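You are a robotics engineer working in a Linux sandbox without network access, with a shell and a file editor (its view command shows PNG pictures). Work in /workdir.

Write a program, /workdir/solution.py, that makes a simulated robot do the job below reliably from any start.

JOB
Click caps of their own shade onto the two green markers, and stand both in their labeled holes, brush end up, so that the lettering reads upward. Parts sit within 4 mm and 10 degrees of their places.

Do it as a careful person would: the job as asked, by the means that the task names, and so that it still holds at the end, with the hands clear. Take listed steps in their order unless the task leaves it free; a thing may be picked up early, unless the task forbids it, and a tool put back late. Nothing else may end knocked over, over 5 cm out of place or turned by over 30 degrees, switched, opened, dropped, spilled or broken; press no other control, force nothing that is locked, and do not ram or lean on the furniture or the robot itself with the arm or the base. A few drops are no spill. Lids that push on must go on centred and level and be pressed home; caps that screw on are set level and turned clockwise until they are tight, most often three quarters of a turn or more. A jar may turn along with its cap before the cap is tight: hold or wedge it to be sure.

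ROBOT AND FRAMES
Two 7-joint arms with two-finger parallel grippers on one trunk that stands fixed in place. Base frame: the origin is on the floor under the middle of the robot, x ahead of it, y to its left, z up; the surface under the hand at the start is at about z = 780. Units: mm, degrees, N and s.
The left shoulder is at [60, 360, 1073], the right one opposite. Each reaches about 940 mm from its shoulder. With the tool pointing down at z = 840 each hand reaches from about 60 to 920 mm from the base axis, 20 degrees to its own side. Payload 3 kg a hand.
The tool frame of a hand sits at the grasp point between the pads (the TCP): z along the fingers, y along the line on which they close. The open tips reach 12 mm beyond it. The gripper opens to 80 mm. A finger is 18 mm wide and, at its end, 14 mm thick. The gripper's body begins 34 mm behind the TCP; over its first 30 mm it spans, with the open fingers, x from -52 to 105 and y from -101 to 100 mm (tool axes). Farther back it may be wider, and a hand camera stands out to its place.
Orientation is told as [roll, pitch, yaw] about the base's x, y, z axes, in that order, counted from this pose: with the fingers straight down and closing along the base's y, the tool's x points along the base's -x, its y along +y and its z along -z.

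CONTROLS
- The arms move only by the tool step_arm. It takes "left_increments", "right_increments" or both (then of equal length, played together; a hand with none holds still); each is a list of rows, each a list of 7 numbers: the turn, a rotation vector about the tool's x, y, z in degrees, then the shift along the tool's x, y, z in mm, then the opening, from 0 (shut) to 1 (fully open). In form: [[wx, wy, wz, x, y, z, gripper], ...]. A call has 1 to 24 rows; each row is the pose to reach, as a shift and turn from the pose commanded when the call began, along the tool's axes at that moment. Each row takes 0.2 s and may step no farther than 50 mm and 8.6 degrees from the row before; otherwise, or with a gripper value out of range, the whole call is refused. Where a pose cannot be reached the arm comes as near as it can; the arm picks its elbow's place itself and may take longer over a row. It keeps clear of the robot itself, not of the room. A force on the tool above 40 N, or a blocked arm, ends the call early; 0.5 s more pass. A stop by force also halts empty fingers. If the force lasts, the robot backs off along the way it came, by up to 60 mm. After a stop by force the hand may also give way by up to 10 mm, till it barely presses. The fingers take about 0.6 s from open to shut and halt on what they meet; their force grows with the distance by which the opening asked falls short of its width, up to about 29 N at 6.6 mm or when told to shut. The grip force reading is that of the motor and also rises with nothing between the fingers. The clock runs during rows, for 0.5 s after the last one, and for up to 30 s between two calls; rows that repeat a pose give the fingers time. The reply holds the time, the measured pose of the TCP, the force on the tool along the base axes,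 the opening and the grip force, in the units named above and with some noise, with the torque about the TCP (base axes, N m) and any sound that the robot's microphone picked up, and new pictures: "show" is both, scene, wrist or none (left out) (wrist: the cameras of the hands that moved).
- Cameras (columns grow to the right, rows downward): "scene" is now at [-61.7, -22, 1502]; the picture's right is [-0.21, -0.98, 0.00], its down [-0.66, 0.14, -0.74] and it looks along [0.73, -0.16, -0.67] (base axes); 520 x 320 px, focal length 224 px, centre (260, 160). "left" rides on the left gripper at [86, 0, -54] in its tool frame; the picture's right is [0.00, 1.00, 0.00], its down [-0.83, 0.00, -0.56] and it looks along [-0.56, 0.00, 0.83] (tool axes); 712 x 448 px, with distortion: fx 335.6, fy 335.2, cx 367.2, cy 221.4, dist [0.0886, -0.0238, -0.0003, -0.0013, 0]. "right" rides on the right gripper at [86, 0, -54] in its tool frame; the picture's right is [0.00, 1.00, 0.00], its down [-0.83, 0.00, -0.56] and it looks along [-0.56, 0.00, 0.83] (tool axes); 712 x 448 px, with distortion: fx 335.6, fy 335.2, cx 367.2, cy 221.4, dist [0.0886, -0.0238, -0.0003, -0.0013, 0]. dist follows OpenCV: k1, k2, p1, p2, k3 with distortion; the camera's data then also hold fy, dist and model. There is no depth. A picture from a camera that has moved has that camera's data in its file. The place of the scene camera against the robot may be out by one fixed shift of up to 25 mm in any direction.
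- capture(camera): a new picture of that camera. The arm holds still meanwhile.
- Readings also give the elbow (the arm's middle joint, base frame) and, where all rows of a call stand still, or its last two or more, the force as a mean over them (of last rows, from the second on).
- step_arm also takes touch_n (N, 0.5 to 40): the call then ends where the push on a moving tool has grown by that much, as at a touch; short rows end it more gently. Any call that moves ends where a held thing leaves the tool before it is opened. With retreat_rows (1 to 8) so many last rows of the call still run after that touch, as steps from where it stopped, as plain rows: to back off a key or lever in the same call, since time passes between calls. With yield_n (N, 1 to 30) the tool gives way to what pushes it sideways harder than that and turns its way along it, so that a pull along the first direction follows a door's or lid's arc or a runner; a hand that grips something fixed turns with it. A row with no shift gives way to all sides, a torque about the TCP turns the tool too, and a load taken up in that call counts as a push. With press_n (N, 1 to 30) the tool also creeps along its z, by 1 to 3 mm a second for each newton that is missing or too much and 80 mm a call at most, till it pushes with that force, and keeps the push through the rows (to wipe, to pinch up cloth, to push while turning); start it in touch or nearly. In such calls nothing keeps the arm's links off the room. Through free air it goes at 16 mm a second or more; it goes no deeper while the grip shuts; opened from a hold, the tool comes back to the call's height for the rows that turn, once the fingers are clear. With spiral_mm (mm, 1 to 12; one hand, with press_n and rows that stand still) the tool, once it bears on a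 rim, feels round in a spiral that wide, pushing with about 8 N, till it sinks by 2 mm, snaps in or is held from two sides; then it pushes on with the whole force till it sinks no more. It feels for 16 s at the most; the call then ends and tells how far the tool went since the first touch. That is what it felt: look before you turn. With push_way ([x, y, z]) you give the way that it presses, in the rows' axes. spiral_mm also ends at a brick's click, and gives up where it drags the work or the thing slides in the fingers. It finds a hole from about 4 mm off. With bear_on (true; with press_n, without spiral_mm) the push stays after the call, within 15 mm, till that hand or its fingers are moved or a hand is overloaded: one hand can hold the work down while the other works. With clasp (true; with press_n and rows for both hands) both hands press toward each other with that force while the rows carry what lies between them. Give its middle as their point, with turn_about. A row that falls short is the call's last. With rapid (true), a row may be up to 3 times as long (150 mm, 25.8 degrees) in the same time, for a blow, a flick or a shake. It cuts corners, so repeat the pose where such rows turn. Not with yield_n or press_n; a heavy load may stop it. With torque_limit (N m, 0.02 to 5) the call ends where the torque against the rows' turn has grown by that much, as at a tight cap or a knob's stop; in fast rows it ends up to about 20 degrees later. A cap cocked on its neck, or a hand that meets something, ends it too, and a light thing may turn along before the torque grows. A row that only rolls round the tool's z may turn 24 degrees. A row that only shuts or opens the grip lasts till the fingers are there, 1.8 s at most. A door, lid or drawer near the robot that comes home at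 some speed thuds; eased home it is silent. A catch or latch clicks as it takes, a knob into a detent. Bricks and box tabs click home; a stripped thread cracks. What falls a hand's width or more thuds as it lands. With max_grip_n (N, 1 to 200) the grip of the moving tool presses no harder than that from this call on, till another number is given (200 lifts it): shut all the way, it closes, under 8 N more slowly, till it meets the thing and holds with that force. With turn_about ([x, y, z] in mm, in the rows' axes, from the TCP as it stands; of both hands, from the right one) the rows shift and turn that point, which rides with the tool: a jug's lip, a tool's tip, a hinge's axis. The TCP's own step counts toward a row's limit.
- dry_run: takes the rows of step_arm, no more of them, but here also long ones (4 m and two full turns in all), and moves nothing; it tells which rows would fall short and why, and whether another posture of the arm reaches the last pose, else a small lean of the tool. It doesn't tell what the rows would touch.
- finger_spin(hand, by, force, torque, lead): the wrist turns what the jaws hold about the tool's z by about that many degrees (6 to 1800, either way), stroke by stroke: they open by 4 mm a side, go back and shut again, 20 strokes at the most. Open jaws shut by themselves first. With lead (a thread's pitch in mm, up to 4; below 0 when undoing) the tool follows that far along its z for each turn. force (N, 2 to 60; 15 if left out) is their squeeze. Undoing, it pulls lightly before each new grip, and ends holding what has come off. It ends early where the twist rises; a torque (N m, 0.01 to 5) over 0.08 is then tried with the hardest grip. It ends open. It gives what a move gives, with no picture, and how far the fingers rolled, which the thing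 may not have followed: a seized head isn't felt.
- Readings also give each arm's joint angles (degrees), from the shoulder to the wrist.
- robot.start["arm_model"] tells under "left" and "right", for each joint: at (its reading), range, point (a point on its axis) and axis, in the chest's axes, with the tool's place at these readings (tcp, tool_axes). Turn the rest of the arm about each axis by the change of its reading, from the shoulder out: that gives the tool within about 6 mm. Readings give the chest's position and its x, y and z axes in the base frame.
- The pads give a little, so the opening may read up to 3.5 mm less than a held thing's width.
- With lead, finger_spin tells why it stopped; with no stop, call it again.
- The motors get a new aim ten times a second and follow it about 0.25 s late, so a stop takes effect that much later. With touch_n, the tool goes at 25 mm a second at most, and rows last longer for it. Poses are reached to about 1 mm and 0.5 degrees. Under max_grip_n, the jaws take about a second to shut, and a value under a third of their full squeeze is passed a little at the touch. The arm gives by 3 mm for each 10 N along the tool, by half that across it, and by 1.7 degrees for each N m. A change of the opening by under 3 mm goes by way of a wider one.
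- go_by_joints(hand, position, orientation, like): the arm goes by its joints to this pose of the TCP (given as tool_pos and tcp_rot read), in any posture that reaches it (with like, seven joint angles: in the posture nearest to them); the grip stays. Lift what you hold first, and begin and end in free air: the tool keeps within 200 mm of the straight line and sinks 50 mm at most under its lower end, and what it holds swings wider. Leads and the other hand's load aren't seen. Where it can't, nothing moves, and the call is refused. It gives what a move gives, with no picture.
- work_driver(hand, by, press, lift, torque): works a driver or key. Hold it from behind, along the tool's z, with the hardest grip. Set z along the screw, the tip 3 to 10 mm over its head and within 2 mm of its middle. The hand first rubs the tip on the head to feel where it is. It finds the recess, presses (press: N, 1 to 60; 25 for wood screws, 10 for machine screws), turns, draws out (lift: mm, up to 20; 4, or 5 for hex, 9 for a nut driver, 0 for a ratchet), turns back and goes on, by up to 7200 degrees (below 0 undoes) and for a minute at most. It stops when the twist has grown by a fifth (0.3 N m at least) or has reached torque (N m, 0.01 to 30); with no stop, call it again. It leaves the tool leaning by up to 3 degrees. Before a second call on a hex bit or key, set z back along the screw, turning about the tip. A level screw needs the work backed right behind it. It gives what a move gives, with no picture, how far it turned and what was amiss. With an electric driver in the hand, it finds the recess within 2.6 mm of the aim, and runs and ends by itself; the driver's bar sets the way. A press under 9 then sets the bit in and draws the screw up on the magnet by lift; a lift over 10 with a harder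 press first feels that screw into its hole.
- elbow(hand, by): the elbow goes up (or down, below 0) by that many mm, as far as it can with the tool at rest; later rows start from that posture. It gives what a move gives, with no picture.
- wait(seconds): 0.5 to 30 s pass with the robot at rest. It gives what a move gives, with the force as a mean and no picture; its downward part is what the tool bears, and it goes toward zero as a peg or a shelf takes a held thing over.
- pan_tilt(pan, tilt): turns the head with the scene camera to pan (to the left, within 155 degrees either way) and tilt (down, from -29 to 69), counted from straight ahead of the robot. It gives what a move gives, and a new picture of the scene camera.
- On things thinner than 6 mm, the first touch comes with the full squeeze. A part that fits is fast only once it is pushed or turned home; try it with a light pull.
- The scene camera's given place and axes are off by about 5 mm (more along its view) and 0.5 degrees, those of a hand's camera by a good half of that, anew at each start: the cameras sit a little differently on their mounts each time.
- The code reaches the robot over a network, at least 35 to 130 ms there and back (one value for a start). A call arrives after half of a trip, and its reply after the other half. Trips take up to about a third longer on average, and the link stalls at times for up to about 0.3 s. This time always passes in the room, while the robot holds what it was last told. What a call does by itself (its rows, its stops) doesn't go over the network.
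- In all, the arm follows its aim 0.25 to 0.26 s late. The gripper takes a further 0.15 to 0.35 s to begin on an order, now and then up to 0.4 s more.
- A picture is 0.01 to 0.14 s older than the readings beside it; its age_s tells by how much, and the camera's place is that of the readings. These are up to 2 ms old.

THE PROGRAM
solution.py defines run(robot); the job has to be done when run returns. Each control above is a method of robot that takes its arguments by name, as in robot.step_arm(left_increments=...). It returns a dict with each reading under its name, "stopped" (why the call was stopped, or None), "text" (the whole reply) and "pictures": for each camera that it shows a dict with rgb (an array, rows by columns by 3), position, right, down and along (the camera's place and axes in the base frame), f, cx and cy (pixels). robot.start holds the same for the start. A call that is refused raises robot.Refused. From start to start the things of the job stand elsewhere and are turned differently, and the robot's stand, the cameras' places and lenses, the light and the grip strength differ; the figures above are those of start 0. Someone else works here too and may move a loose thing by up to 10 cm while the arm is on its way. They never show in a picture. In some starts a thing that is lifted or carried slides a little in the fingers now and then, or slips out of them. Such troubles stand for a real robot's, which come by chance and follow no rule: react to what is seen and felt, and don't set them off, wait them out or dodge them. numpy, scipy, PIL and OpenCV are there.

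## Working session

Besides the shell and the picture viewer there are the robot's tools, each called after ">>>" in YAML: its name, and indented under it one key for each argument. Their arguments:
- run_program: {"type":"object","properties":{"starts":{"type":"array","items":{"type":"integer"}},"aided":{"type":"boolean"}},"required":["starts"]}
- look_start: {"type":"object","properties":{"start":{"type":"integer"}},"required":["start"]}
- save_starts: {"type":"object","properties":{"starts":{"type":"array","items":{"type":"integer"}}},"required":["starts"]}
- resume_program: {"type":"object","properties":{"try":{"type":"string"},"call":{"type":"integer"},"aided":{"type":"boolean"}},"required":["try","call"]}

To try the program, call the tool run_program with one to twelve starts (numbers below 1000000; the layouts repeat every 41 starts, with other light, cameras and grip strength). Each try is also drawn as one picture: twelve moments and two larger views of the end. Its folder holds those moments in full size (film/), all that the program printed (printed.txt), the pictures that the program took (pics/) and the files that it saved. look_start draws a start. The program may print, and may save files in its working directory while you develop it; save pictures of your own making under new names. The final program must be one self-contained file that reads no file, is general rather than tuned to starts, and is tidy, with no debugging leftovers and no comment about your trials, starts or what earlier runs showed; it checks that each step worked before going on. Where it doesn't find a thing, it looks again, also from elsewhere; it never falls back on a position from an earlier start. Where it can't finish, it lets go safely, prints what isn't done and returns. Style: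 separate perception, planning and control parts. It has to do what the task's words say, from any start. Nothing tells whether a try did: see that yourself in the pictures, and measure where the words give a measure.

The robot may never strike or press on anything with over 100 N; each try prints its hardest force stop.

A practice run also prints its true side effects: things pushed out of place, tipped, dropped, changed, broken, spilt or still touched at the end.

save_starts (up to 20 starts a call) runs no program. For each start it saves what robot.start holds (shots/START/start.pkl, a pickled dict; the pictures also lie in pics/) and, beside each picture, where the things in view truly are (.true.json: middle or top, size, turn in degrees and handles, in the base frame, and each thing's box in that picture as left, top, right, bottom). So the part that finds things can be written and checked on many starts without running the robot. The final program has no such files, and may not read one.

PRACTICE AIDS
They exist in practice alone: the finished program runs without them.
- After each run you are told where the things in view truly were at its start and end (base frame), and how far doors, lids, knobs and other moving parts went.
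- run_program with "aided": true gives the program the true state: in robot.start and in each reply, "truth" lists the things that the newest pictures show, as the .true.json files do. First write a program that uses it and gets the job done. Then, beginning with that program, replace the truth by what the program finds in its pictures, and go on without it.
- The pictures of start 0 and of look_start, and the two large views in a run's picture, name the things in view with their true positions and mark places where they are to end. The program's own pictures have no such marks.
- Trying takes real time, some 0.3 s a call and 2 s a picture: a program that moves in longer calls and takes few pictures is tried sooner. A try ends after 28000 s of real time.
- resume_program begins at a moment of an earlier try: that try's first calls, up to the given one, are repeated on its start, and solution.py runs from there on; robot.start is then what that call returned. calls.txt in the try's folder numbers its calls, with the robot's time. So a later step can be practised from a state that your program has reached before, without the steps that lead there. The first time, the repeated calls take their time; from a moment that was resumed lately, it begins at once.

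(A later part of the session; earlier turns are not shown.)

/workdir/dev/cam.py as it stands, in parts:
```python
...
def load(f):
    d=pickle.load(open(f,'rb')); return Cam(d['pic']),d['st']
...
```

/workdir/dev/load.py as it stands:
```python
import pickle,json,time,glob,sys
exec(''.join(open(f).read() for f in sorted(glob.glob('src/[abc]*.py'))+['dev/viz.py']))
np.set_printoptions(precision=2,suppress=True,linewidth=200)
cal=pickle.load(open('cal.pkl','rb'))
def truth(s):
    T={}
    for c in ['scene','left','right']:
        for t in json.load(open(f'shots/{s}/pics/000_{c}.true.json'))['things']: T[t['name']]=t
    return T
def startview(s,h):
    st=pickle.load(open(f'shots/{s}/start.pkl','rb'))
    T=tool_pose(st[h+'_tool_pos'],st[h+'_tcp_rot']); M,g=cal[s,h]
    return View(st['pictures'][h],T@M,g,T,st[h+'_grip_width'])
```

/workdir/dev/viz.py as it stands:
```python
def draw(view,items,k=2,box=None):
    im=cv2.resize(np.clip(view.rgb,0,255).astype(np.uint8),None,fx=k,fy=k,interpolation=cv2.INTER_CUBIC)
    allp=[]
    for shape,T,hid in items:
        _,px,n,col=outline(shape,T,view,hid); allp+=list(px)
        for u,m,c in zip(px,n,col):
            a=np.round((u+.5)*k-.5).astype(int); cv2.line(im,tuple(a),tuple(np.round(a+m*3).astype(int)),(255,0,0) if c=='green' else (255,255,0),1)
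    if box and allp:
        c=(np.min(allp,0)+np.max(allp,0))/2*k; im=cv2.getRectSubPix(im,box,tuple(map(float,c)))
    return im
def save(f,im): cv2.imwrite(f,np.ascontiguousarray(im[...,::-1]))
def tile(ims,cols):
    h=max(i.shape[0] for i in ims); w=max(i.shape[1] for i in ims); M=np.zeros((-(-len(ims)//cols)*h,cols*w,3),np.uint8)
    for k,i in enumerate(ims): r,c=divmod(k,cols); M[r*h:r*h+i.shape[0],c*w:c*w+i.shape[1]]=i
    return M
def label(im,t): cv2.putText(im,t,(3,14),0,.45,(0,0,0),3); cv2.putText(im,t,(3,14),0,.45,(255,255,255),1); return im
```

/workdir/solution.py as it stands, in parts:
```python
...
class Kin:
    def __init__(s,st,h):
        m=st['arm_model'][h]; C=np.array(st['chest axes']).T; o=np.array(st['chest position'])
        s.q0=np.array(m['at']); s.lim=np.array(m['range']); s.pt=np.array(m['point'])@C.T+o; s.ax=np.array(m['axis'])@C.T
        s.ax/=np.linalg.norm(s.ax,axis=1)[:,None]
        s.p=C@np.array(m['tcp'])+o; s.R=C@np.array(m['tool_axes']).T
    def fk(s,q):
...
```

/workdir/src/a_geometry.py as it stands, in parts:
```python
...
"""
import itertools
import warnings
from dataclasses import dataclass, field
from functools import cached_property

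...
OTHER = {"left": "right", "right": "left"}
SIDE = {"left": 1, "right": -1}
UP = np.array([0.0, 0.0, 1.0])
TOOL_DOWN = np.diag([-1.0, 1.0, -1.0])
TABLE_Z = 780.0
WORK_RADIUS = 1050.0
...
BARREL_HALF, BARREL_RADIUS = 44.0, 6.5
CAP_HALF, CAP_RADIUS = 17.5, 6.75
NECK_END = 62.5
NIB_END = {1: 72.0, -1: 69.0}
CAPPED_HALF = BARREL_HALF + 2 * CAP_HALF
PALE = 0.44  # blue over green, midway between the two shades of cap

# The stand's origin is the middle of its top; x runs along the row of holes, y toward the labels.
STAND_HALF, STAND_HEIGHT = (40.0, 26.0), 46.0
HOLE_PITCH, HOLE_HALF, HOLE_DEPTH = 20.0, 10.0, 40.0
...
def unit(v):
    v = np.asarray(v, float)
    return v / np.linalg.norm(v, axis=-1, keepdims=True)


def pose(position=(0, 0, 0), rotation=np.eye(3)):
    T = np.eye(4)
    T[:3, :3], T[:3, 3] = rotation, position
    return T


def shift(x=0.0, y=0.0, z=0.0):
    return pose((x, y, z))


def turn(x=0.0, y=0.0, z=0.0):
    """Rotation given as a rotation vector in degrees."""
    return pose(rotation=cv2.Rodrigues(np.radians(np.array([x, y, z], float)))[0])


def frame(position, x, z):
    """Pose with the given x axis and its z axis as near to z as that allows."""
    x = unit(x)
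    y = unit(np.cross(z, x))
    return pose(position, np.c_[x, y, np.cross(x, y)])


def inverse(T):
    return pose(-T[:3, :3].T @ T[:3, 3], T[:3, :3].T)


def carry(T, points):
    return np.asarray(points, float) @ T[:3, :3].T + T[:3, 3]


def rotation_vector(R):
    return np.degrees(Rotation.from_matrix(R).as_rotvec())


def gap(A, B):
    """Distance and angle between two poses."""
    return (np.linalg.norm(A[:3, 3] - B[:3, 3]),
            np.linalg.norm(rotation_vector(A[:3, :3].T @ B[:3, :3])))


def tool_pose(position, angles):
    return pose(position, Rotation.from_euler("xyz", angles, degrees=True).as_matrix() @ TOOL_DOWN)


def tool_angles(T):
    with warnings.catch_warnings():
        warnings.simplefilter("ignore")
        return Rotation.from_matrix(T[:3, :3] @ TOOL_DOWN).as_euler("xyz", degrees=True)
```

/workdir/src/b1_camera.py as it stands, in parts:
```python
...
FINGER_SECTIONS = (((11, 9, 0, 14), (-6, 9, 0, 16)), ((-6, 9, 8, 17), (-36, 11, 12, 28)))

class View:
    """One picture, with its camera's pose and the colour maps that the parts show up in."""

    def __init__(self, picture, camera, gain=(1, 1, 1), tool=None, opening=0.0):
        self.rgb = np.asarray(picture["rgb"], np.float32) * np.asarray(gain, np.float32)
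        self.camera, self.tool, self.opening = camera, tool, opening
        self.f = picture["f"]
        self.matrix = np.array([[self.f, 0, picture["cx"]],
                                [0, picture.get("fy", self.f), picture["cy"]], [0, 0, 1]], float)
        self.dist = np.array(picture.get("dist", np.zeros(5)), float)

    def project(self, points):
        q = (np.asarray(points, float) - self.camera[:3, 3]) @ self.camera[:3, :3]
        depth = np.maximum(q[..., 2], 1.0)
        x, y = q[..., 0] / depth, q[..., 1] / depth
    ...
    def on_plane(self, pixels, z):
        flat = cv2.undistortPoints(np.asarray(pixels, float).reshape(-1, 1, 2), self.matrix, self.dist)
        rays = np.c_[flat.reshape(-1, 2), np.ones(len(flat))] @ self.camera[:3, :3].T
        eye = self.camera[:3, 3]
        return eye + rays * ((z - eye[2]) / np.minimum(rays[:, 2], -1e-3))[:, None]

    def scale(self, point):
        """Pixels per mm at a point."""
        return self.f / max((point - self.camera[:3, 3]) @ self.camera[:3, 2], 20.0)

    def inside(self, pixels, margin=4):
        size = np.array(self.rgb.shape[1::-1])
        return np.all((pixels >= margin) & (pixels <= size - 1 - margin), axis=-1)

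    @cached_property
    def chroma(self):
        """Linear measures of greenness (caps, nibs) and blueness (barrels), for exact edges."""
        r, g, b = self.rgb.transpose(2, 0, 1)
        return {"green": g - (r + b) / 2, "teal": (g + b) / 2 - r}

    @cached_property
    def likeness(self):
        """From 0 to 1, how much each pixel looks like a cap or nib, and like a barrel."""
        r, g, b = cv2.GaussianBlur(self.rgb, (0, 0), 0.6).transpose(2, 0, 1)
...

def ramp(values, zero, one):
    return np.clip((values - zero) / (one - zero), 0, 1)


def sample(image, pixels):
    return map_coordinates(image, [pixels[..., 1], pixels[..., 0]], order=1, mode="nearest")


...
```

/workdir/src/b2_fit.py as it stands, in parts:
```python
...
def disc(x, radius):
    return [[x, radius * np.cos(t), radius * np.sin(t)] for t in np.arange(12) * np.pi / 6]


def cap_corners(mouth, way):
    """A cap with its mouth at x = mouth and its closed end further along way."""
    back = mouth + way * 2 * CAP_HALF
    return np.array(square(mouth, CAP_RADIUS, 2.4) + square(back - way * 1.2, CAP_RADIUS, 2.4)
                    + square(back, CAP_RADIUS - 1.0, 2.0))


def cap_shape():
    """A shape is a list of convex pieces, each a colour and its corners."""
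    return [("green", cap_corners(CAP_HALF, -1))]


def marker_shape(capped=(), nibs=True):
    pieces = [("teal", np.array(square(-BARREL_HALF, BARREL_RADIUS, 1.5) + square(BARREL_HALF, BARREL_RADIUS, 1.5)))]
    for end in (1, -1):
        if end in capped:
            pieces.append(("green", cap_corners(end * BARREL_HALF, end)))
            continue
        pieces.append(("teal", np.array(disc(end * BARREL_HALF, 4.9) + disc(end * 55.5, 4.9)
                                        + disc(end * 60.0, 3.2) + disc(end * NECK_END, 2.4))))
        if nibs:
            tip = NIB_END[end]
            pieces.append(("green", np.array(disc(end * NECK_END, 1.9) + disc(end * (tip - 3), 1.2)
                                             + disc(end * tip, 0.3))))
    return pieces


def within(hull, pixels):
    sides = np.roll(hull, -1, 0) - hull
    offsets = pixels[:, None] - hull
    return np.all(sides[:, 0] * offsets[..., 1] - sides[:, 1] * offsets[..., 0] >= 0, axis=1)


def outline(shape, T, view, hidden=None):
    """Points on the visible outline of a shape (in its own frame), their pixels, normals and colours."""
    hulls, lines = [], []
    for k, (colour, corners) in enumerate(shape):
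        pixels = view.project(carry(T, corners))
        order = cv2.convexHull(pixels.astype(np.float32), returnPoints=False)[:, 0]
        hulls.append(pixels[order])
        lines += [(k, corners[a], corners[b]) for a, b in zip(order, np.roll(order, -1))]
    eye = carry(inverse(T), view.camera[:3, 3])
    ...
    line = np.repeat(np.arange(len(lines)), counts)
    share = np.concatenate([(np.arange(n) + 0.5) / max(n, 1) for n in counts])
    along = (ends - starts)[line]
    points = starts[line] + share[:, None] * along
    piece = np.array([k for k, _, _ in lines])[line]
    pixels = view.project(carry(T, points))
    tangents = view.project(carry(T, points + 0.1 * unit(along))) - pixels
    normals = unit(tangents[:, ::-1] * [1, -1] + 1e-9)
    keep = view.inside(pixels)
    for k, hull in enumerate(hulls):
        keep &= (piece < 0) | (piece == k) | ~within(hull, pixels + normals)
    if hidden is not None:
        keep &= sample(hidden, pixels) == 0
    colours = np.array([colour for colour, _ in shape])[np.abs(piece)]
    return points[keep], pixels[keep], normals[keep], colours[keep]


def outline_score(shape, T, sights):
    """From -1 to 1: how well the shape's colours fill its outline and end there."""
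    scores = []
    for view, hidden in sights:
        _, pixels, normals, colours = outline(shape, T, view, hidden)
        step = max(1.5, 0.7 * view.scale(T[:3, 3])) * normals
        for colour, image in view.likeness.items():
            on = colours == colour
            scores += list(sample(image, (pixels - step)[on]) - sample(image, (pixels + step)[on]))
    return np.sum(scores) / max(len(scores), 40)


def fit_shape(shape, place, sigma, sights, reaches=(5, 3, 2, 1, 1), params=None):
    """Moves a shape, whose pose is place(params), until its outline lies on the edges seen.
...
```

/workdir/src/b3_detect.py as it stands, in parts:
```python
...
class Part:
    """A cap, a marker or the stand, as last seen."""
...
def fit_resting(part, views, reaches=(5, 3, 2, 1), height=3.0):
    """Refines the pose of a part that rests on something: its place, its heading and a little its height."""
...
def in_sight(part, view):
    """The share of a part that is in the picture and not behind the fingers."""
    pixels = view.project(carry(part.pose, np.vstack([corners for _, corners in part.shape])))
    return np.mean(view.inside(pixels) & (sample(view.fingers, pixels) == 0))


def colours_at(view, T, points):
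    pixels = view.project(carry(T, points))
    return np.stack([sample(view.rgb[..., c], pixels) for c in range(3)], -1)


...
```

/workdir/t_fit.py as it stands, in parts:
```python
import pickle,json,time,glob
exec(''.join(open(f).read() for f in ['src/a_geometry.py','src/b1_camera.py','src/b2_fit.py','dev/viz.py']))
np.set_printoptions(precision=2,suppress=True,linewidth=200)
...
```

View /workdir/v/m.png

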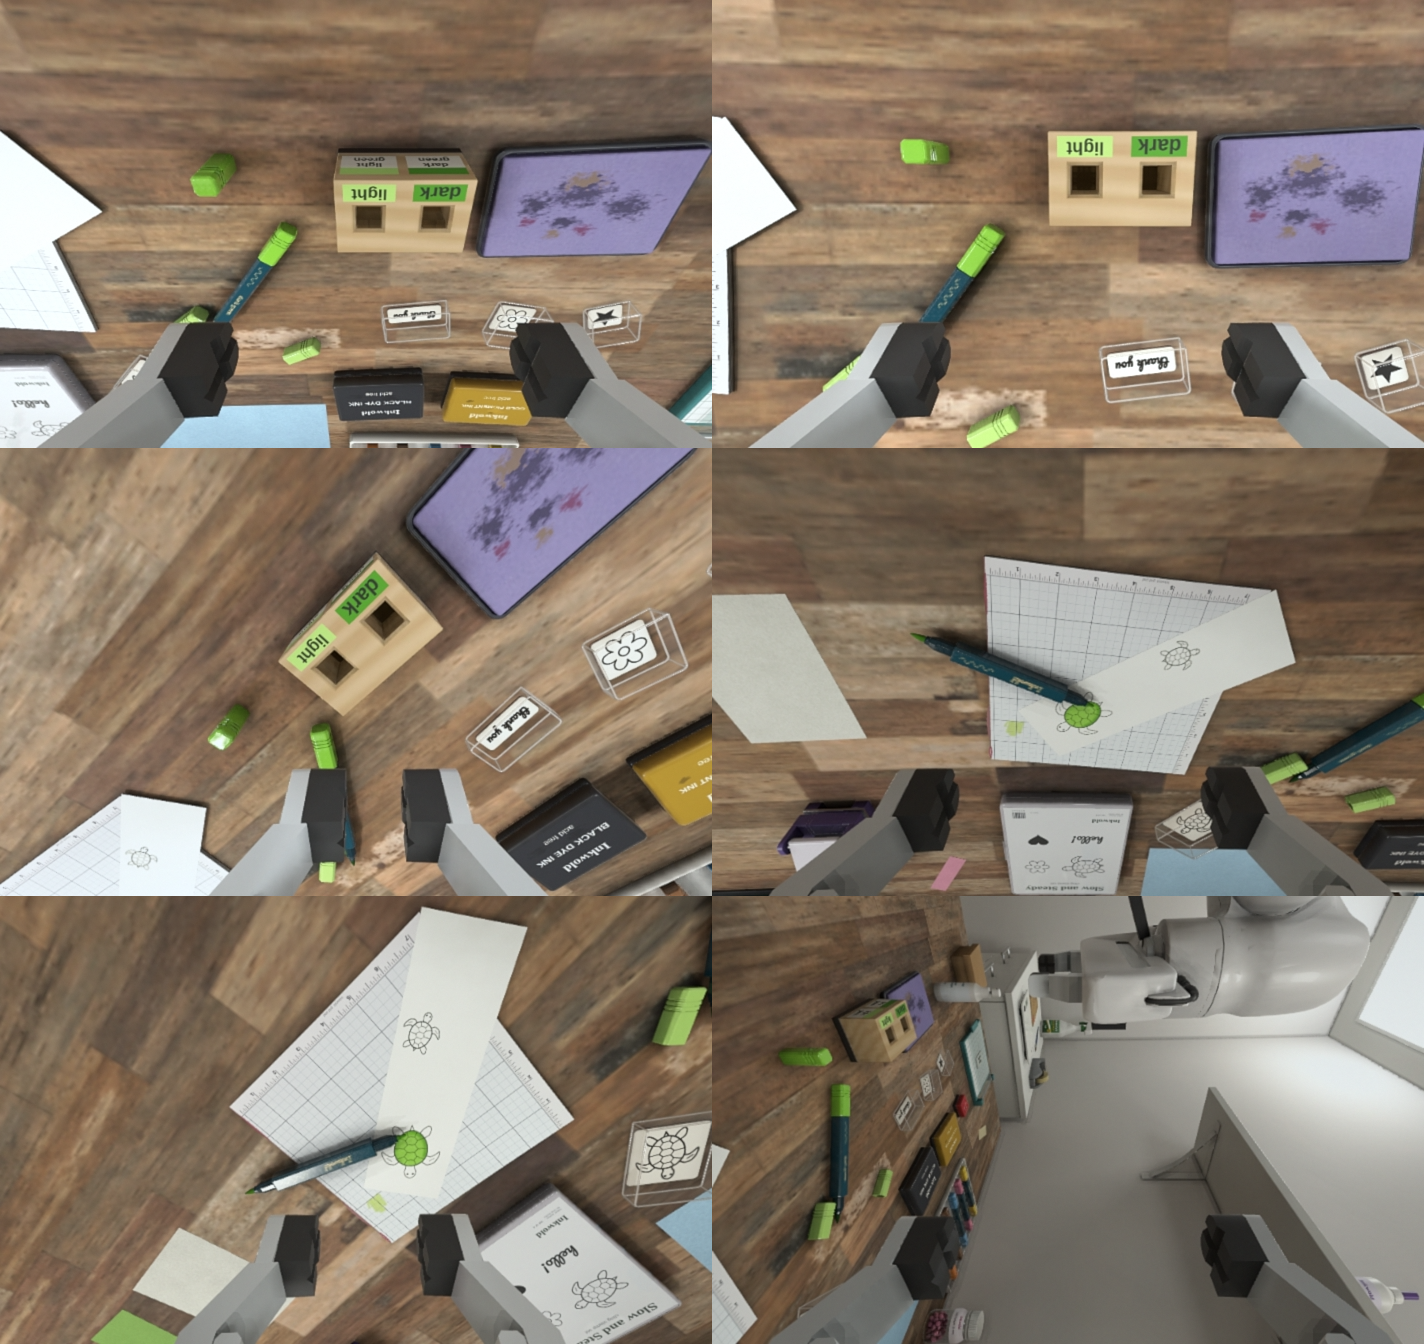

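```bash
cd /workdir; cat > t_wave.py <<'E'
exec(open('dev/load.py').read())
ims=[]
def tpose(t):
    a=t['yaw']
    if t['name'].endswith('marker'):
        return shift(*t['centre'])@turn(z=a+90)@shift(-15)
    return shift(*t['centre'])@turn(z=a-90)
for s in (3,6,7):
    T=truth(s)
    for name,cp in (('light green marker',set()),('dark green marker',{-1})):
        acc=[]
        for f in sorted(glob.glob(f'runs/009_start{s}/snap_*cal.pkl')):
            d=pickle.load(open(f,'rb')); h=f.split('_')[-2]; st=d['st']
            tl=tool_pose(st[h+'_tool_pos'],st[h+'_tcp_rot']); M,g=cal[s,h]
            v=View(d['pic'],tl@M,g,tl,st[h+'_grip_width'])
            p=Part('marker',tpose(T[name]),capped=cp)
            if in_sight(p,v)<0.9 or v.scale(p.position)<1.2: continue
            fit_resting(p,[v],(5,3,2,1,0.8))
            x,y=np.meshgrid(np.arange(-80,80,1/8),np.arange(8,-8,-1/8))
            im=colours_at(v,p.pose,np.stack([x,y,np.full_like(x,6.5)],-1))
            if p.score>0.5: acc.append(im)
            print(s,name,f[-18:],round(p.score,2),round(v.scale(p.position),2))
        if acc: ims.append(label(np.clip(np.median(acc,0)*1.6,0,255).astype(np.uint8).copy(),f'{s} {name} {len(acc)}'))
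save('v/m.png',tile(ims,1))
E
OMP_NUM_THREADS=1 python3 t_wave.py
```

```text
3 light green marker p_12_right_cal.pkl 0.47 1.51
3 light green marker p_13_right_cal.pkl 0.83 1.5
3 light green marker p_14_right_cal.pkl 0.64 1.34
3 light green marker p_15_right_cal.pkl 0.83 1.61
3 light green marker p_16_right_cal.pkl 0.3 1.35
3 light green marker p_17_right_cal.pkl 0.36 1.29
3 light green marker p_19_right_cal.pkl 0.55 1.44
3 light green marker p_20_right_cal.pkl 0.65 1.27
3 dark green marker ap_06_left_cal.pkl 0.56 1.38
6 light green marker p_12_right_cal.pkl 0.58 1.39
6 light green marker p_13_right_cal.pkl 0.8 1.45
6 light green marker p_14_right_cal.pkl 0.62 1.2
6 light green marker p_15_right_cal.pkl 0.7 1.44
6 light green marker p_16_right_cal.pkl 0.47 1.28
6 light green marker p_17_right_cal.pkl 0.38 1.27
6 light green marker p_18_right_cal.pkl 0.84 1.49
6 light green marker p_19_right_cal.pkl 0.63 1.4
6 light green marker p_20_right_cal.pkl 0.61 1.33
6 dark green marker ap_06_left_cal.pkl 0.65 1.41
7 light green marker p_12_right_cal.pkl 0.53 1.25
7 light green marker p_13_right_cal.pkl 0.56 1.38
7 light green marker p_15_right_cal.pkl 0.51 1.33
7 light green marker p_16_right_cal.pkl 0.4 1.18
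7 light green marker p_17_right_cal.pkl 0.38 1.18
7 light green marker p_18_right_cal.pkl 0.6 1.4
7 light green marker p_19_right_cal.pkl 0.83 1.38
7 light green marker p_20_right_cal.pkl 0.46 1.36
7 light green marker p_21_right_cal.pkl 0.54 1.71
7 dark green marker ap_06_left_cal.pkl 0.64 1.41
```

View /workdir/v/m.png

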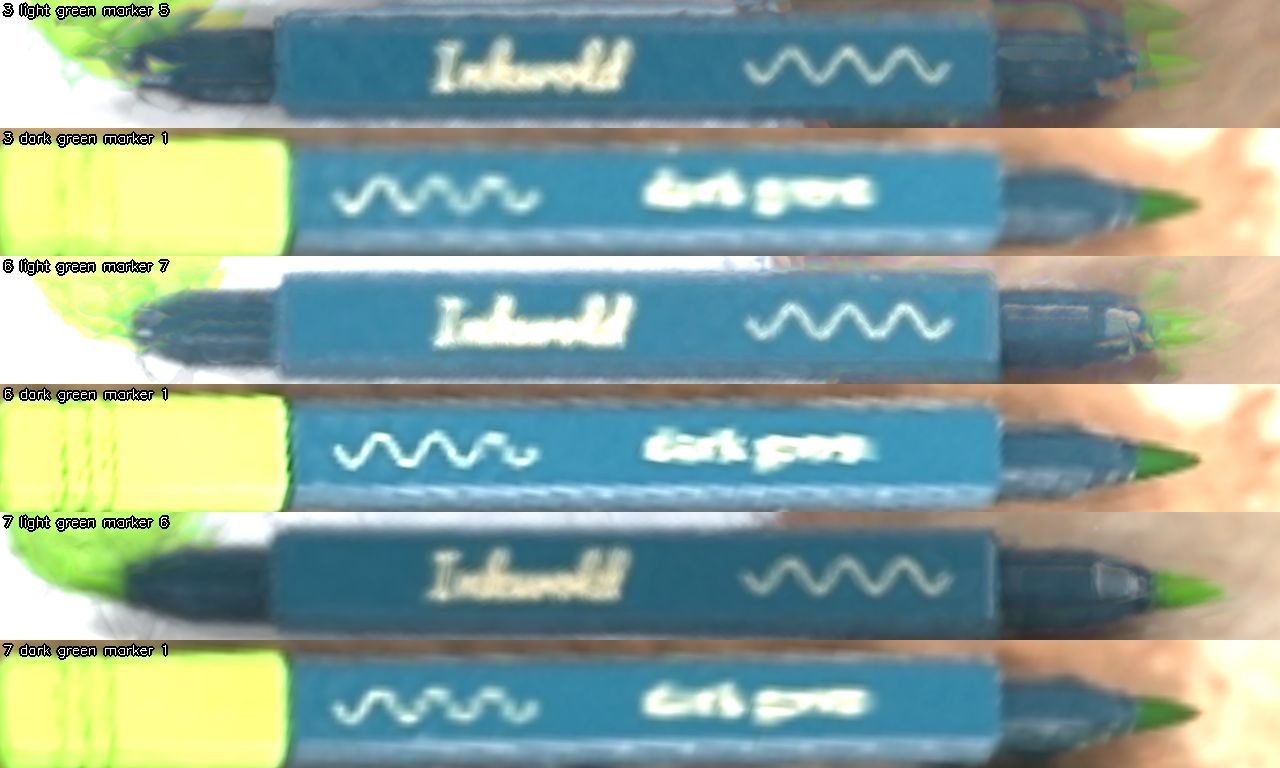

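```bash
cd /workdir; mkdir -p old; cp -r src old/src1
python3 - <<'E'
import re
a=open('src/a_geometry.py').read()
a=a.replace('import itertools\n','import copy\nimport itertools\n').replace('from functools import cached_property','from functools import cached_property, lru_cache')
a=a.replace('''PALE = 0.44  # blue over green, midway between the two shades of cap
''','''SHADES = ("dark", "light")
PALE = 0.48  # blue over green, midway between the two shades of cap
''')
a=a.replace('''def tool_pose(position, angles):''','''def between(A, B, share):
    """The pose that share of the way from A to B."""
    D = inverse(A) @ B
    return A @ shift(*share * D[:3, 3]) @ turn(*share * rotation_vector(D[:3, :3]))


def tool_pose(position, angles):''')
open('src/a_geometry.py','w').write(a)

b=open('src/b1_camera.py').read()
b=b.replace('''class View:
    """One picture, with its camera's pose and the colour maps that the parts show up in."""

    def __init__(self, picture, camera, gain=(1, 1, 1), tool=None, opening=0.0):
        self.rgb = np.asarray(picture["rgb"], np.float32) * np.asarray(gain, np.float32)
        self.camera, self.tool, self.opening = camera, tool, opening
''','''def finger_corners(tool, opening):
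    return [carry(tool, [[x * half, s * (opening / 2 + y), z]
                         for z, half, *ys in sections for x in (-1, 1) for y in ys])
            for s, sections in itertools.product((-1, 1), FINGER_SECTIONS)]


class View:
    """One picture, with its camera's pose and the colour maps that the parts show up in."""

    def __init__(self, picture, camera, gain=(1, 1, 1)):
        self.rgb = np.asarray(picture["rgb"], np.float32) * np.asarray(gain, np.float32)
        self.camera = camera
        self.hidden = np.zeros(self.rgb.shape[:2], np.uint8)
''')
i=b.index('    @cached_property\n    def fingers'); j=b.index('def ramp')
b=b[:i]+'''    def cover(self, pieces):
        """The pixels that convex pieces cover, each given by its corners."""
        mask = np.zeros_like(self.hidden)
        for corners in pieces:
            if (corners.mean(0) - self.camera[:3, 3]) @ self.camera[:3, 2] > 20:
                cv2.fillConvexPoly(mask, cv2.convexHull(np.round(self.project(corners)).astype(np.int32)), 1)
        return mask

    def without(self, pieces):
        """The same view, in which what lies behind these pieces doesn't count."""
        view = copy.copy(self)
        view.hidden = self.hidden | cv2.dilate(self.cover(pieces), np.ones((5, 5), np.uint8))
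        return view

    def shows(self, pixels):
        return self.inside(pixels) & (sample(self.hidden, pixels) == 0)


'''+b[j:]
open('src/b1_camera.py','w').write(b)

c=open('src/b2_fit.py').read()
c=c.replace('def outline(shape, T, view, hidden=None):','def outline(shape, T, view):')
c=c.replace('keep = view.inside(pixels)','keep = view.shows(pixels)').replace('''    if hidden is not None:
        keep &= sample(hidden, pixels) == 0
''','')
c=c.replace('for view, hidden in sights','for view in views').replace('outline(shape, T, view, hidden)','outline(shape, T, view)').replace('sights','views')
c=c.replace('''    views are pairs of a view and the mask of what is hidden in it; reaches are in mm.
    Returns the params and their score.''','''    Each round seeks the edges within one of the reaches (mm). Returns the params and their score.''')
c=c.replace('def marker_shape(capped=(), nibs=True):','def marker_shape(capped):').replace('''        if nibs:
            tip = NIB_END[end]
            pieces.append(("green", np.array(disc(end * NECK_END, 1.9) + disc(end * (tip - 3), 1.2)
                                             + disc(end * tip, 0.3))))
''','''        pieces.append(("green", np.array(disc(end * NECK_END, 1.9) + disc(end * (NIB_END - 3), 1.2)
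                                         + disc(end * NIB_END, 0.3))))
''')
c=c.replace('''def within(hull''','''def stand_shape():
    """The two green labels on the stand's top."""
    return [("green", np.array([[s * HOLE_PITCH + x, y, 0] for x in (-15.3, 15.3) for y in (12.6, 23.4)]))
            for s in (-1, 1)]


def within(hull''')
open('src/b2_fit.py','w').write(c)
a=open('src/a_geometry.py').read()
a=a.replace('''NECK_END = 62.5
NIB_END = {1: 72.0, -1: 69.0}
''','''NECK_END, NIB_END = 62.5, 70.5
''')
open('src/a_geometry.py','w').write(a)
E
cat > src/b3_detect.py <<'E'

# ---------------------------------------------------------------- perception: finding the parts

@dataclass(eq=False)
class Part:
    """A cap, a marker or the stand, as last seen or felt."""
    kind: str
    pose: np.ndarray
    capped: set = field(default_factory=set)  # a marker's ends (1, -1) that wear a cap
    score: float = 0.0  # how well its outline fitted
    sharpness: float = 0.0  # pixels per mm of the view that it is known from
    shade: str = ""  # of the stand: the shade of the hole at +x
    lean: float = 0.0  # evidence that +x is the mouth or the brush end
    grip: np.ndarray = None  # its pose in the tool frame while it is held
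    stood: bool = False

    @property
    def shape(self):
        if self.kind == "marker":
            return marker_shape(self.capped)
        return cap_shape() if self.kind == "cap" else stand_shape()

    @property
    def pieces(self):
        return [carry(self.pose, corners) for _, corners in self.shape]

    @property
    def position(self):
        return self.pose[:3, 3]

    @property
    def upright(self):
        return abs(self.pose[2, 0]) > 0.8

    @property
    def open_ends(self):
        return sorted({-1, 1} - self.capped)

    def flip(self):
        self.pose = self.pose @ turn(z=180)
        self.capped = {-end for end in self.capped}
        self.lean = -self.lean


def blobs(view, colour, z):
    """Middle, direction, length and width on the plane at height z of each patch of a colour."""
    mask = ((view.likeness[colour] > 0.5) & (view.hidden == 0)).astype(np.uint8)
    mask = cv2.morphologyEx(mask, cv2.MORPH_CLOSE, np.ones((3, 3), np.uint8))
    for contour in cv2.findContours(mask, cv2.RETR_EXTERNAL, cv2.CHAIN_APPROX_NONE)[0]:
        if len(contour) >= 12:
            points = view.on_plane(contour[:, 0], z)[:, :2].astype(np.float32)
            middle, (a, b), angle = cv2.minAreaRect(points)
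            if np.hypot(*middle) < WORK_RADIUS and view.scale(np.r_[middle, z]) > 0.6:
                yield np.r_[middle, z], angle + (90 if b > a else 0), max(a, b), min(a, b)


def fit_resting(part, views, reaches=(5, 3, 2, 1), height=3.0):
    """Refines the pose of a part that rests on something: its place, its heading and a little its height."""
    start = part.pose

    def place(p):
        return shift(*(start[:3, 3] + p[:3])) @ turn(z=p[3]) @ pose(rotation=start[:3, :3])

    params, part.score = fit_shape(part.shape, place, (20, 20, height, 20), views, reaches)
    part.pose = place(params)
    part.sharpness = views[-1].scale(part.position)
    return part


def fit_held(part, tool, views):
    """Refines a held part's pose in the fingers, where it can slide and tilt but hardly turn aside."""
    grip = part.grip

    def place(p):
        return tool @ shift(*p[:3]) @ turn(y=p[3]) @ turn(z=p[4]) @ grip

    fits = [fit_shape(part.shape, place, (8, 0.4, 3, 8, 0.7), views, (6, 4, 2, 1, 0.8, 0.8), (0, 0, 0, tilt, 0))
            for tilt in (0, -12, 12)]
    params, score = max(fits, key=lambda fit: fit[1])
    return inverse(tool) @ place(params), score


def in_sight(part, view):
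    """The share of a part that is in the picture and not hidden."""
    return np.mean(view.shows(view.project(np.vstack(part.pieces))))


def colours_at(view, T, points):
    pixels = view.project(carry(T, points))
    return np.stack([sample(view.rgb[..., c], pixels) for c in range(3)], -1)


def paleness(view, pieces):
    """Blue over green on caps, leaving out glare: higher for the light shade."""
    mask = cv2.erode(view.cover(pieces), np.ones((3, 3), np.uint8))
    rgb = view.rgb[(mask > 0) & (view.likeness["green"] > 0.5)]
    if len(rgb) < 3:
        return PALE
    rgb = rgb[rgb[:, 1] >= np.percentile(rgb[:, 1], 30)]
    return np.percentile(rgb[:, 2] / rgb[:, 1], 30)


def shade_of(view, pieces):
    return SHADES[int(paleness(view, pieces) > PALE)]


def find_markers(view):
    """Teal barrels with a green cap or a green nib at their ends."""
    found = []
    for middle, angle, length, width in blobs(view, "teal", TABLE_Z + BARREL_RADIUS):
        if not (60 < length < 160 and 4 < width < 32):
            continue
        T = shift(*middle) @ turn(z=angle)
        guesses = [Part("marker", T @ shift(9.0 * sum(capped)), set(capped)) for capped in ((), (1,), (-1,), (1, -1))]
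        best = max((fit_resting(guess, [view], (8, 5, 3, 2, 1)) for guess in guesses), key=lambda m: m.score)
        tips = [[[end * x, y, 0] for x in range(62, 72) for y in (-1, 0, 1)] for end in (1, -1)]
        green = np.sort(sample(view.likeness["green"], view.project(carry(best.pose, tips))), axis=1)[:, -4]
        if best.score > 0.35 and green.max() > 0.4 and in_sight(best, view) > 0.95:
            if best.capped:
                best.shade = shade_of(view, [carry(best.pose, cap_corners(end * BARREL_HALF, end))
                                             for end in best.capped])
            found.append(best)
    return found


def find_caps(view):
    """Green things with the outline of a lying or standing cap."""
    found = []
    for middle, angle, length, width in blobs(view, "green", TABLE_Z + CAP_RADIUS):
        if not (12 < length < 100 and 8 < width < 55):
            continue
        raised = view.on_plane(view.project(middle), TABLE_Z + CAP_HALF)[0]
        guesses = [shift(*middle) @ turn(z=angle + a) for a in (0, -25, 25, 90)]
        guesses += [shift(*raised) @ turn(z=a) @ turn(y=90) for a in (0, 30, 60)]
        if length > 50:
            guesses += [shift(*(s * (length / 2 - 14) * turn(z=angle)[:3, 0])) @ T for T in guesses for s in (-1, 1)]
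        fits = sorted((fit_resting(Part("cap", T), [view], (6, 3, 1.5)) for T in guesses), key=lambda c: -c.score)
        for cap in fits:
            if (cap.score > 0.6 and in_sight(cap, view) > 0.95
                    and all(np.linalg.norm(cap.position - other.position) > 22 for other in found)):
                cap.shade = shade_of(view, cap.pieces)
                found.append(cap)
    return found


def table_picture(view, image, z, middle, half, step):
    """A picture resampled on the level plane at height z, rows along x; also what is seen, and where."""
    x, y = np.meshgrid(*(np.arange(m - half, m + half, step) for m in middle[:2]), indexing="ij")
    points = np.stack([x, y, np.full_like(x, z)], -1)
    pixels = view.project(points).astype(np.float32)
    return cv2.remap(image, pixels[..., 0], pixels[..., 1], cv2.INTER_LINEAR), view.shows(pixels), points


def find_stand(view):
    """The stand, by its two dark holes beside two green labels."""
    top, step = TABLE_Z + STAND_HEIGHT, 2.0
    middle = view.on_plane([view.matrix[:2, 2]], top)[0]
    light = np.log(cv2.GaussianBlur(view.rgb[..., 0], (0, 0), 1) + 20)
    maps = [table_picture(view, image, top, middle, 350, step) for image in (light, view.likeness["green"])]
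    grid = np.stack(np.meshgrid(*[np.arange(-46, 47, step)] * 2, indexing="ij"), -1)
    matches = []
    for angle in range(0, 360, 10):
        x, y = np.moveaxis(grid @ turn(z=angle)[:2, :2], -1, 0)
        x = np.abs(np.abs(x) - HOLE_PITCH)
        face = (x < 19) & (np.abs(y) < 25)
        hole, label = (x < 7) & (np.abs(y) < 7), (x < 15) & (np.abs(y - 18) < 5)
        wood = face & ~label & ((x > 10) | (np.abs(y) > 10))
        contrasts = [np.minimum(cv2.filter2D(image, -1, np.float32(a / a.sum() - b / b.sum())), limit)
                     for (image, _, _), a, b, limit in zip(maps, (wood, label), (hole, face & ~label), (1.5, 1))]
        match = np.maximum(contrasts[0], 0) * contrasts[1] * maps[0][1]
        matches.append((match.max(), angle, maps[0][2].reshape(-1, 3)[match.argmax()]))
    match, angle, position = max(matches, key=lambda m: m[0])
    stand = fit_resting(Part("stand", shift(*position) @ turn(z=angle)), [view], (4, 2, 1, 0.8), height=0.3)
    if match < 0.2 or stand.score < 0.6 or in_sight(stand, view) < 1:
        return []
    reds = [np.percentile(colours_at(view, stand.pose, [[s * HOLE_PITCH + x, y, 0] for x in range(-13, 14)
                                                        for y in (14, 18, 22)])[:, 0], 75) for s in (1, -1)]
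    stand.shade = SHADES[int(reds[0] > reds[1])]
    return [stand]


def face_pictures(part, view, radius, x, y):
    """The brightness, on a grid, of each long face that is turned to the camera."""
    grid = np.stack([*np.meshgrid(x, y), np.zeros((len(y), len(x)))], -1)
    for roll in (0, 90, 180, 270):
        face = part.pose @ turn(x=roll) @ shift(z=radius)
        if face[:3, 2] @ unit(view.camera[:3, 3] - face[:3, 3]) > 0.45:
            yield np.log(colours_at(view, face, grid).mean(-1) + 10)


def read_grooves(cap, view):
    """Evidence that a cap's mouth is at +x: three grooves ring its closed half."""
    x, evidence = np.arange(-14, 14.1, 0.25), 0.0
    for face in face_pictures(cap, view, CAP_RADIUS, x, np.arange(-3, 3.1, 0.5)):
        ripple = face.mean(0) - gaussian_filter1d(face.mean(0), 5)
        closed, mouth = (abs(np.mean((ripple * np.exp(2j * np.pi * x / 3.5))[np.abs(x - middle) < 5.25]))
                         for middle in (-8, 8))
        evidence += (closed - mouth) / (closed + mouth + 0.004)
    return evidence


def read_lettering(marker, view):
    """Evidence that a marker's lettering reads toward +x: the wave beside it has a crest in its middle."""
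    step, evidence = 0.25, 0.0
    x, y = np.meshgrid(np.arange(-15, 15.1, step), np.arange(-3, 3.1, step))
    wave = np.exp(-0.5 * ((y - 2 * np.cos(2 * np.pi * x / 7.25)) / 0.8) ** 2) * (np.abs(x) < 12.7)
    for face in face_pictures(marker, view, BARREL_RADIUS, np.arange(-43, 43.1, step), np.arange(-4.5, 4.6, step)):
        face = np.float32(face - np.median(face, axis=1, keepdims=True))
        forward, backward = (cv2.matchTemplate(face, np.float32(w - w.mean(1, keepdims=True)), cv2.TM_CCOEFF_NORMED)
                             [:, np.r_[:18, -18:0]].max() for w in (wave, wave[::-1]))
        evidence += 3 * (forward - backward) * ramp(max(forward, backward), 0.4, 0.6)
    return evidence


def clutter_map(view, middle):
    """Points of the table round middle, and for each whether it is unseen or unlike bare table."""
    rgb, seen, points = table_picture(view, cv2.GaussianBlur(view.rgb, (0, 0), 2), TABLE_Z, middle, 300, 5.0)
    logs = np.log(rgb + 10)
    looks = np.dstack([logs.mean(-1) / 0.9, (logs[..., 0] - logs[..., 1]) / 0.17, (logs[..., 1] - logs[..., 2]) / 0.2])
    usual = np.median(looks[seen & (np.linalg.norm(points - middle, axis=-1) < 200)], axis=0)
    return points.reshape(-1, 3), (~seen | (np.abs(looks - usual).max(-1) > 1)).ravel()
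E
cat > src/b4_world.py <<'E'

# ---------------------------------------------------------------- perception: the state of the table

class Solid:
    """Boxes, each a low and a high corner, with points spread over them for measuring clearances."""

    def __init__(self, boxes):
        self.boxes = np.array(boxes, float)
        skins = []
        for low, high in self.boxes:
            step = 5 if min(high - low) < 20 else 12
            grid = np.stack(np.meshgrid(*(np.linspace(a, b, 2 + int((b - a) / step)) for a, b in zip(low, high))), -1)
            skins.append(grid[((grid == low) | (grid == high)).any(-1)])
        self.points = np.vstack(skins)

    def distance(self, T, points):
        """From the solid at pose T to the nearest of some points; below 0 for a point inside."""
        points = carry(inverse(T), points)[:, None]
        outside = np.maximum(self.boxes[:, 0] - points, points - self.boxes[:, 1])
        return (np.linalg.norm(np.maximum(outside, 0), axis=-1) + np.minimum(outside.max(-1), 0)).min()


def rod(x0, x1, radius):
    return (min(x0, x1), -radius, -radius), (max(x0, x1), radius, radius)


@lru_cache(None)
def kind_solid(kind, capped):
    if kind == "stand":
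        return Solid([((-STAND_HALF[0], -STAND_HALF[1], -STAND_HEIGHT), (*STAND_HALF, 0))])
    if kind == "cap":
        return Solid([rod(-CAP_HALF, CAP_HALF, CAP_RADIUS)])
    return Solid([rod(-BARREL_HALF, BARREL_HALF, BARREL_RADIUS)]
                 + [rod(end * BARREL_HALF, end * CAPPED_HALF, CAP_RADIUS) for end in capped]
                 + [rod(end * a, end * b, radius) for end in {-1, 1} - capped
                    for a, b, radius in ((BARREL_HALF, 59, 4.9), (59, NIB_END, 2.5))])


def solid_of(part):
    return kind_solid(part.kind, frozenset(part.capped))


class World:
    """The stand, the green markers and the loose caps, as far as they are known."""

    def __init__(self):
        self.parts = []
        self.hints = []  # places where something was lost from sight
        self.front = None  # a place on the table before the stand, as that was first seen

    def of(self, kind, shade=None):
        return [part for part in self.parts if part.kind == kind and shade in (None, part.shade)]

    @property
    def resting(self):
        return [part for part in self.parts if part.grip is None]

    @property
    def stand(self):
        return next(iter(self.of("stand")), None)

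    def missing(self):
        """What the job still needs and has not been found."""
        lacking = [] if self.stand else ["the stand"]
        for shade in SHADES:
            markers = self.of("marker", shade)
            if len(markers) != 1:
                lacking.append(f"the {shade} green marker")
            elif len(self.of("cap", shade)) < len(markers[0].open_ends):
                lacking.append(f"a {shade} green cap")
        return lacking

    def forget(self, part):
        self.parts.remove(part)
        self.hints.append(part.position.copy())

    def absorb(self, view):
        """Takes in what a view shows; returns the parts that were seen in it."""
        view = view.without([piece for part in self.parts if part.stood for piece in part.pieces])
        seen = [self.merge(part) for part in find_stand(view) + find_markers(view)]
        bulky = self.of("stand") + self.of("marker")
        seen += [self.merge(cap) for cap in find_caps(view)
                 if not any(self.seems_part_of(cap, part, view) for part in bulky)]
        for part in self.resting:
            if (part not in seen and not part.stood and in_sight(part, view) == 1
                    and fit_resting(copy.copy(part), [view], (4, 2)).score < 0.15):
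                self.forget(part)
        self.settle_shades()
        if self.stand and self.front is None:
            self.front = self.stand.position * [1, 1, 0] + [-140, 0, TABLE_Z]
        return seen

    @staticmethod
    def seems_part_of(cap, part, view):
        """Whether what looks like a cap lies in the picture on another part, as labels and worn caps do."""
        hull = [carry(part.pose, solid_of(part).points)] if part.kind == "stand" else part.pieces
        return view.cover(hull)[view.cover(cap.pieces) > 0].mean() > 0.6

    def merge(self, new):
        """Adds a newly seen part, or brings the known part at its place up to date."""
        limit = {"stand": np.inf, "marker": 30, "cap": 16}[new.kind]
        near = [(np.linalg.norm(old.position - new.position), k) for k, old in enumerate(self.parts)
                if old.kind == new.kind and old.grip is None and not old.stood]
        if not near or min(near)[0] > limit:
            self.parts.append(new)
            return new
        distance, old = min(near)[0], self.parts[min(near)[1]]
        if new.sharpness * new.score > 0.8 * old.sharpness * old.score or distance > 12:
            if new.kind != "stand" and new.pose[:3, 0] @ old.pose[:3, 0] < 0:
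                new.flip()
            old.lean *= new.pose[:3, 0] @ old.pose[:3, 0] > 0.9
            old.pose, old.capped, old.score, old.sharpness = new.pose, new.capped, new.score, new.sharpness
            old.shade = new.shade or old.shade
        return old

    def settle_shades(self):
        """A marker without caps has the shade that the other marker has not."""
        markers = self.of("marker")
        if len(markers) == 2:
            for marker, other in itertools.permutations(markers):
                if other.capped and not marker.capped:
                    marker.shade = SHADES[1 - SHADES.index(other.shade)]

    def hole(self, shade):
        """The pose of the mouth of the hole that is labeled with a shade."""
        return self.stand.pose @ shift(HOLE_PITCH if shade == self.stand.shade else -HOLE_PITCH)
E
cat > src/c1_arm.py <<'E'

# ---------------------------------------------------------------- planning: the arms

class Arm:
    """Kinematics of one arm, worked out for many postures at once."""

    SEEDS = [(0, 10, 5, 120, roll, 70, twist) for roll in (0, -90, 90) for twist in (-150, -45, 60)]
    STRAIGHT = 32.0  # the elbow's angle, short of which the arm loses its reach outward

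    def __init__(self, start, hand):
        model = start["arm_model"][hand]
        chest = pose(start["chest position"], np.array(start["chest axes"]).T)
        self.side = SIDE[hand]
        self.zero = np.array(model["at"])
        self.low, self.high = np.array(model["range"]).T
        self.low[3] = self.STRAIGHT
        self.points = carry(chest, model["point"])
        self.axes = unit(np.array(model["axis"]) @ chest[:3, :3].T)
        self.tool = chest @ pose(model["tcp"], np.array(model["tool_axes"]).T)

    def forward(self, joints):
        """The tool's pose, and each joint's axis and a point on it."""
        R, t = np.tile(np.eye(3), (len(joints), 1, 1)), np.zeros((len(joints), 3))
        axes, points = [], []
        for axis, point, angle in zip(self.axes, self.points, np.radians(joints - self.zero).T[..., None, None]):
            axes.append(R @ axis)
            points.append(R @ point + t)
            K = np.cross(np.eye(3), axis)
            R = R @ (np.eye(3) + np.sin(angle) * K + (1 - np.cos(angle)) * K @ K)
            t = points[-1] - R @ point
        T = np.tile(np.eye(4), (len(joints), 1, 1))
        T[:, :3, :3], T[:, :3, 3] = R, t
        return T @ self.tool, np.stack(axes, 1), np.stack(points, 1)

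    def solve(self, goals, joints, rounds):
        """Postures for goal poses, sought from the given ones, and their strain: infinite if out of reach."""
        middle, half = (self.high + self.low) / 2, (self.high - self.low) / 2
        for k in range(rounds):
            T, axes, points = self.forward(joints)
            error = np.c_[(goals - T)[:, :3, 3] / 300, np.cross(T[:, :3, :3], goals[:, :3, :3], axis=1).sum(2) / 2]
            J = np.concatenate([np.cross(axes, T[:, None, :3, 3] - points) / 300, axes], 2)
            ease = (-0.3 * ((joints - middle) / half) ** 3 * (k < rounds - 4))[:, None]
            push = np.linalg.solve(J.transpose(0, 2, 1) @ J + 1e-3 * np.eye(6), (error - (ease @ J)[:, 0])[..., None])
            step = ease[:, 0] + (J @ push)[..., 0]
            step *= 0.4 / np.maximum(np.abs(step).max(1, keepdims=True), 0.4)
            joints = np.clip(joints + np.degrees(step), self.low + 3, self.high - 3)
        T, _, points = self.forward(joints)
        elbow, wrist = points[:, 3], points[:, 4]
        miss = np.abs((goals - T)[:, :3] * [100, 100, 100, 1]).max((1, 2))
        strain = (10 * (ramp(np.minimum(joints - self.low, self.high - joints), 30, 0) ** 2).sum(1)
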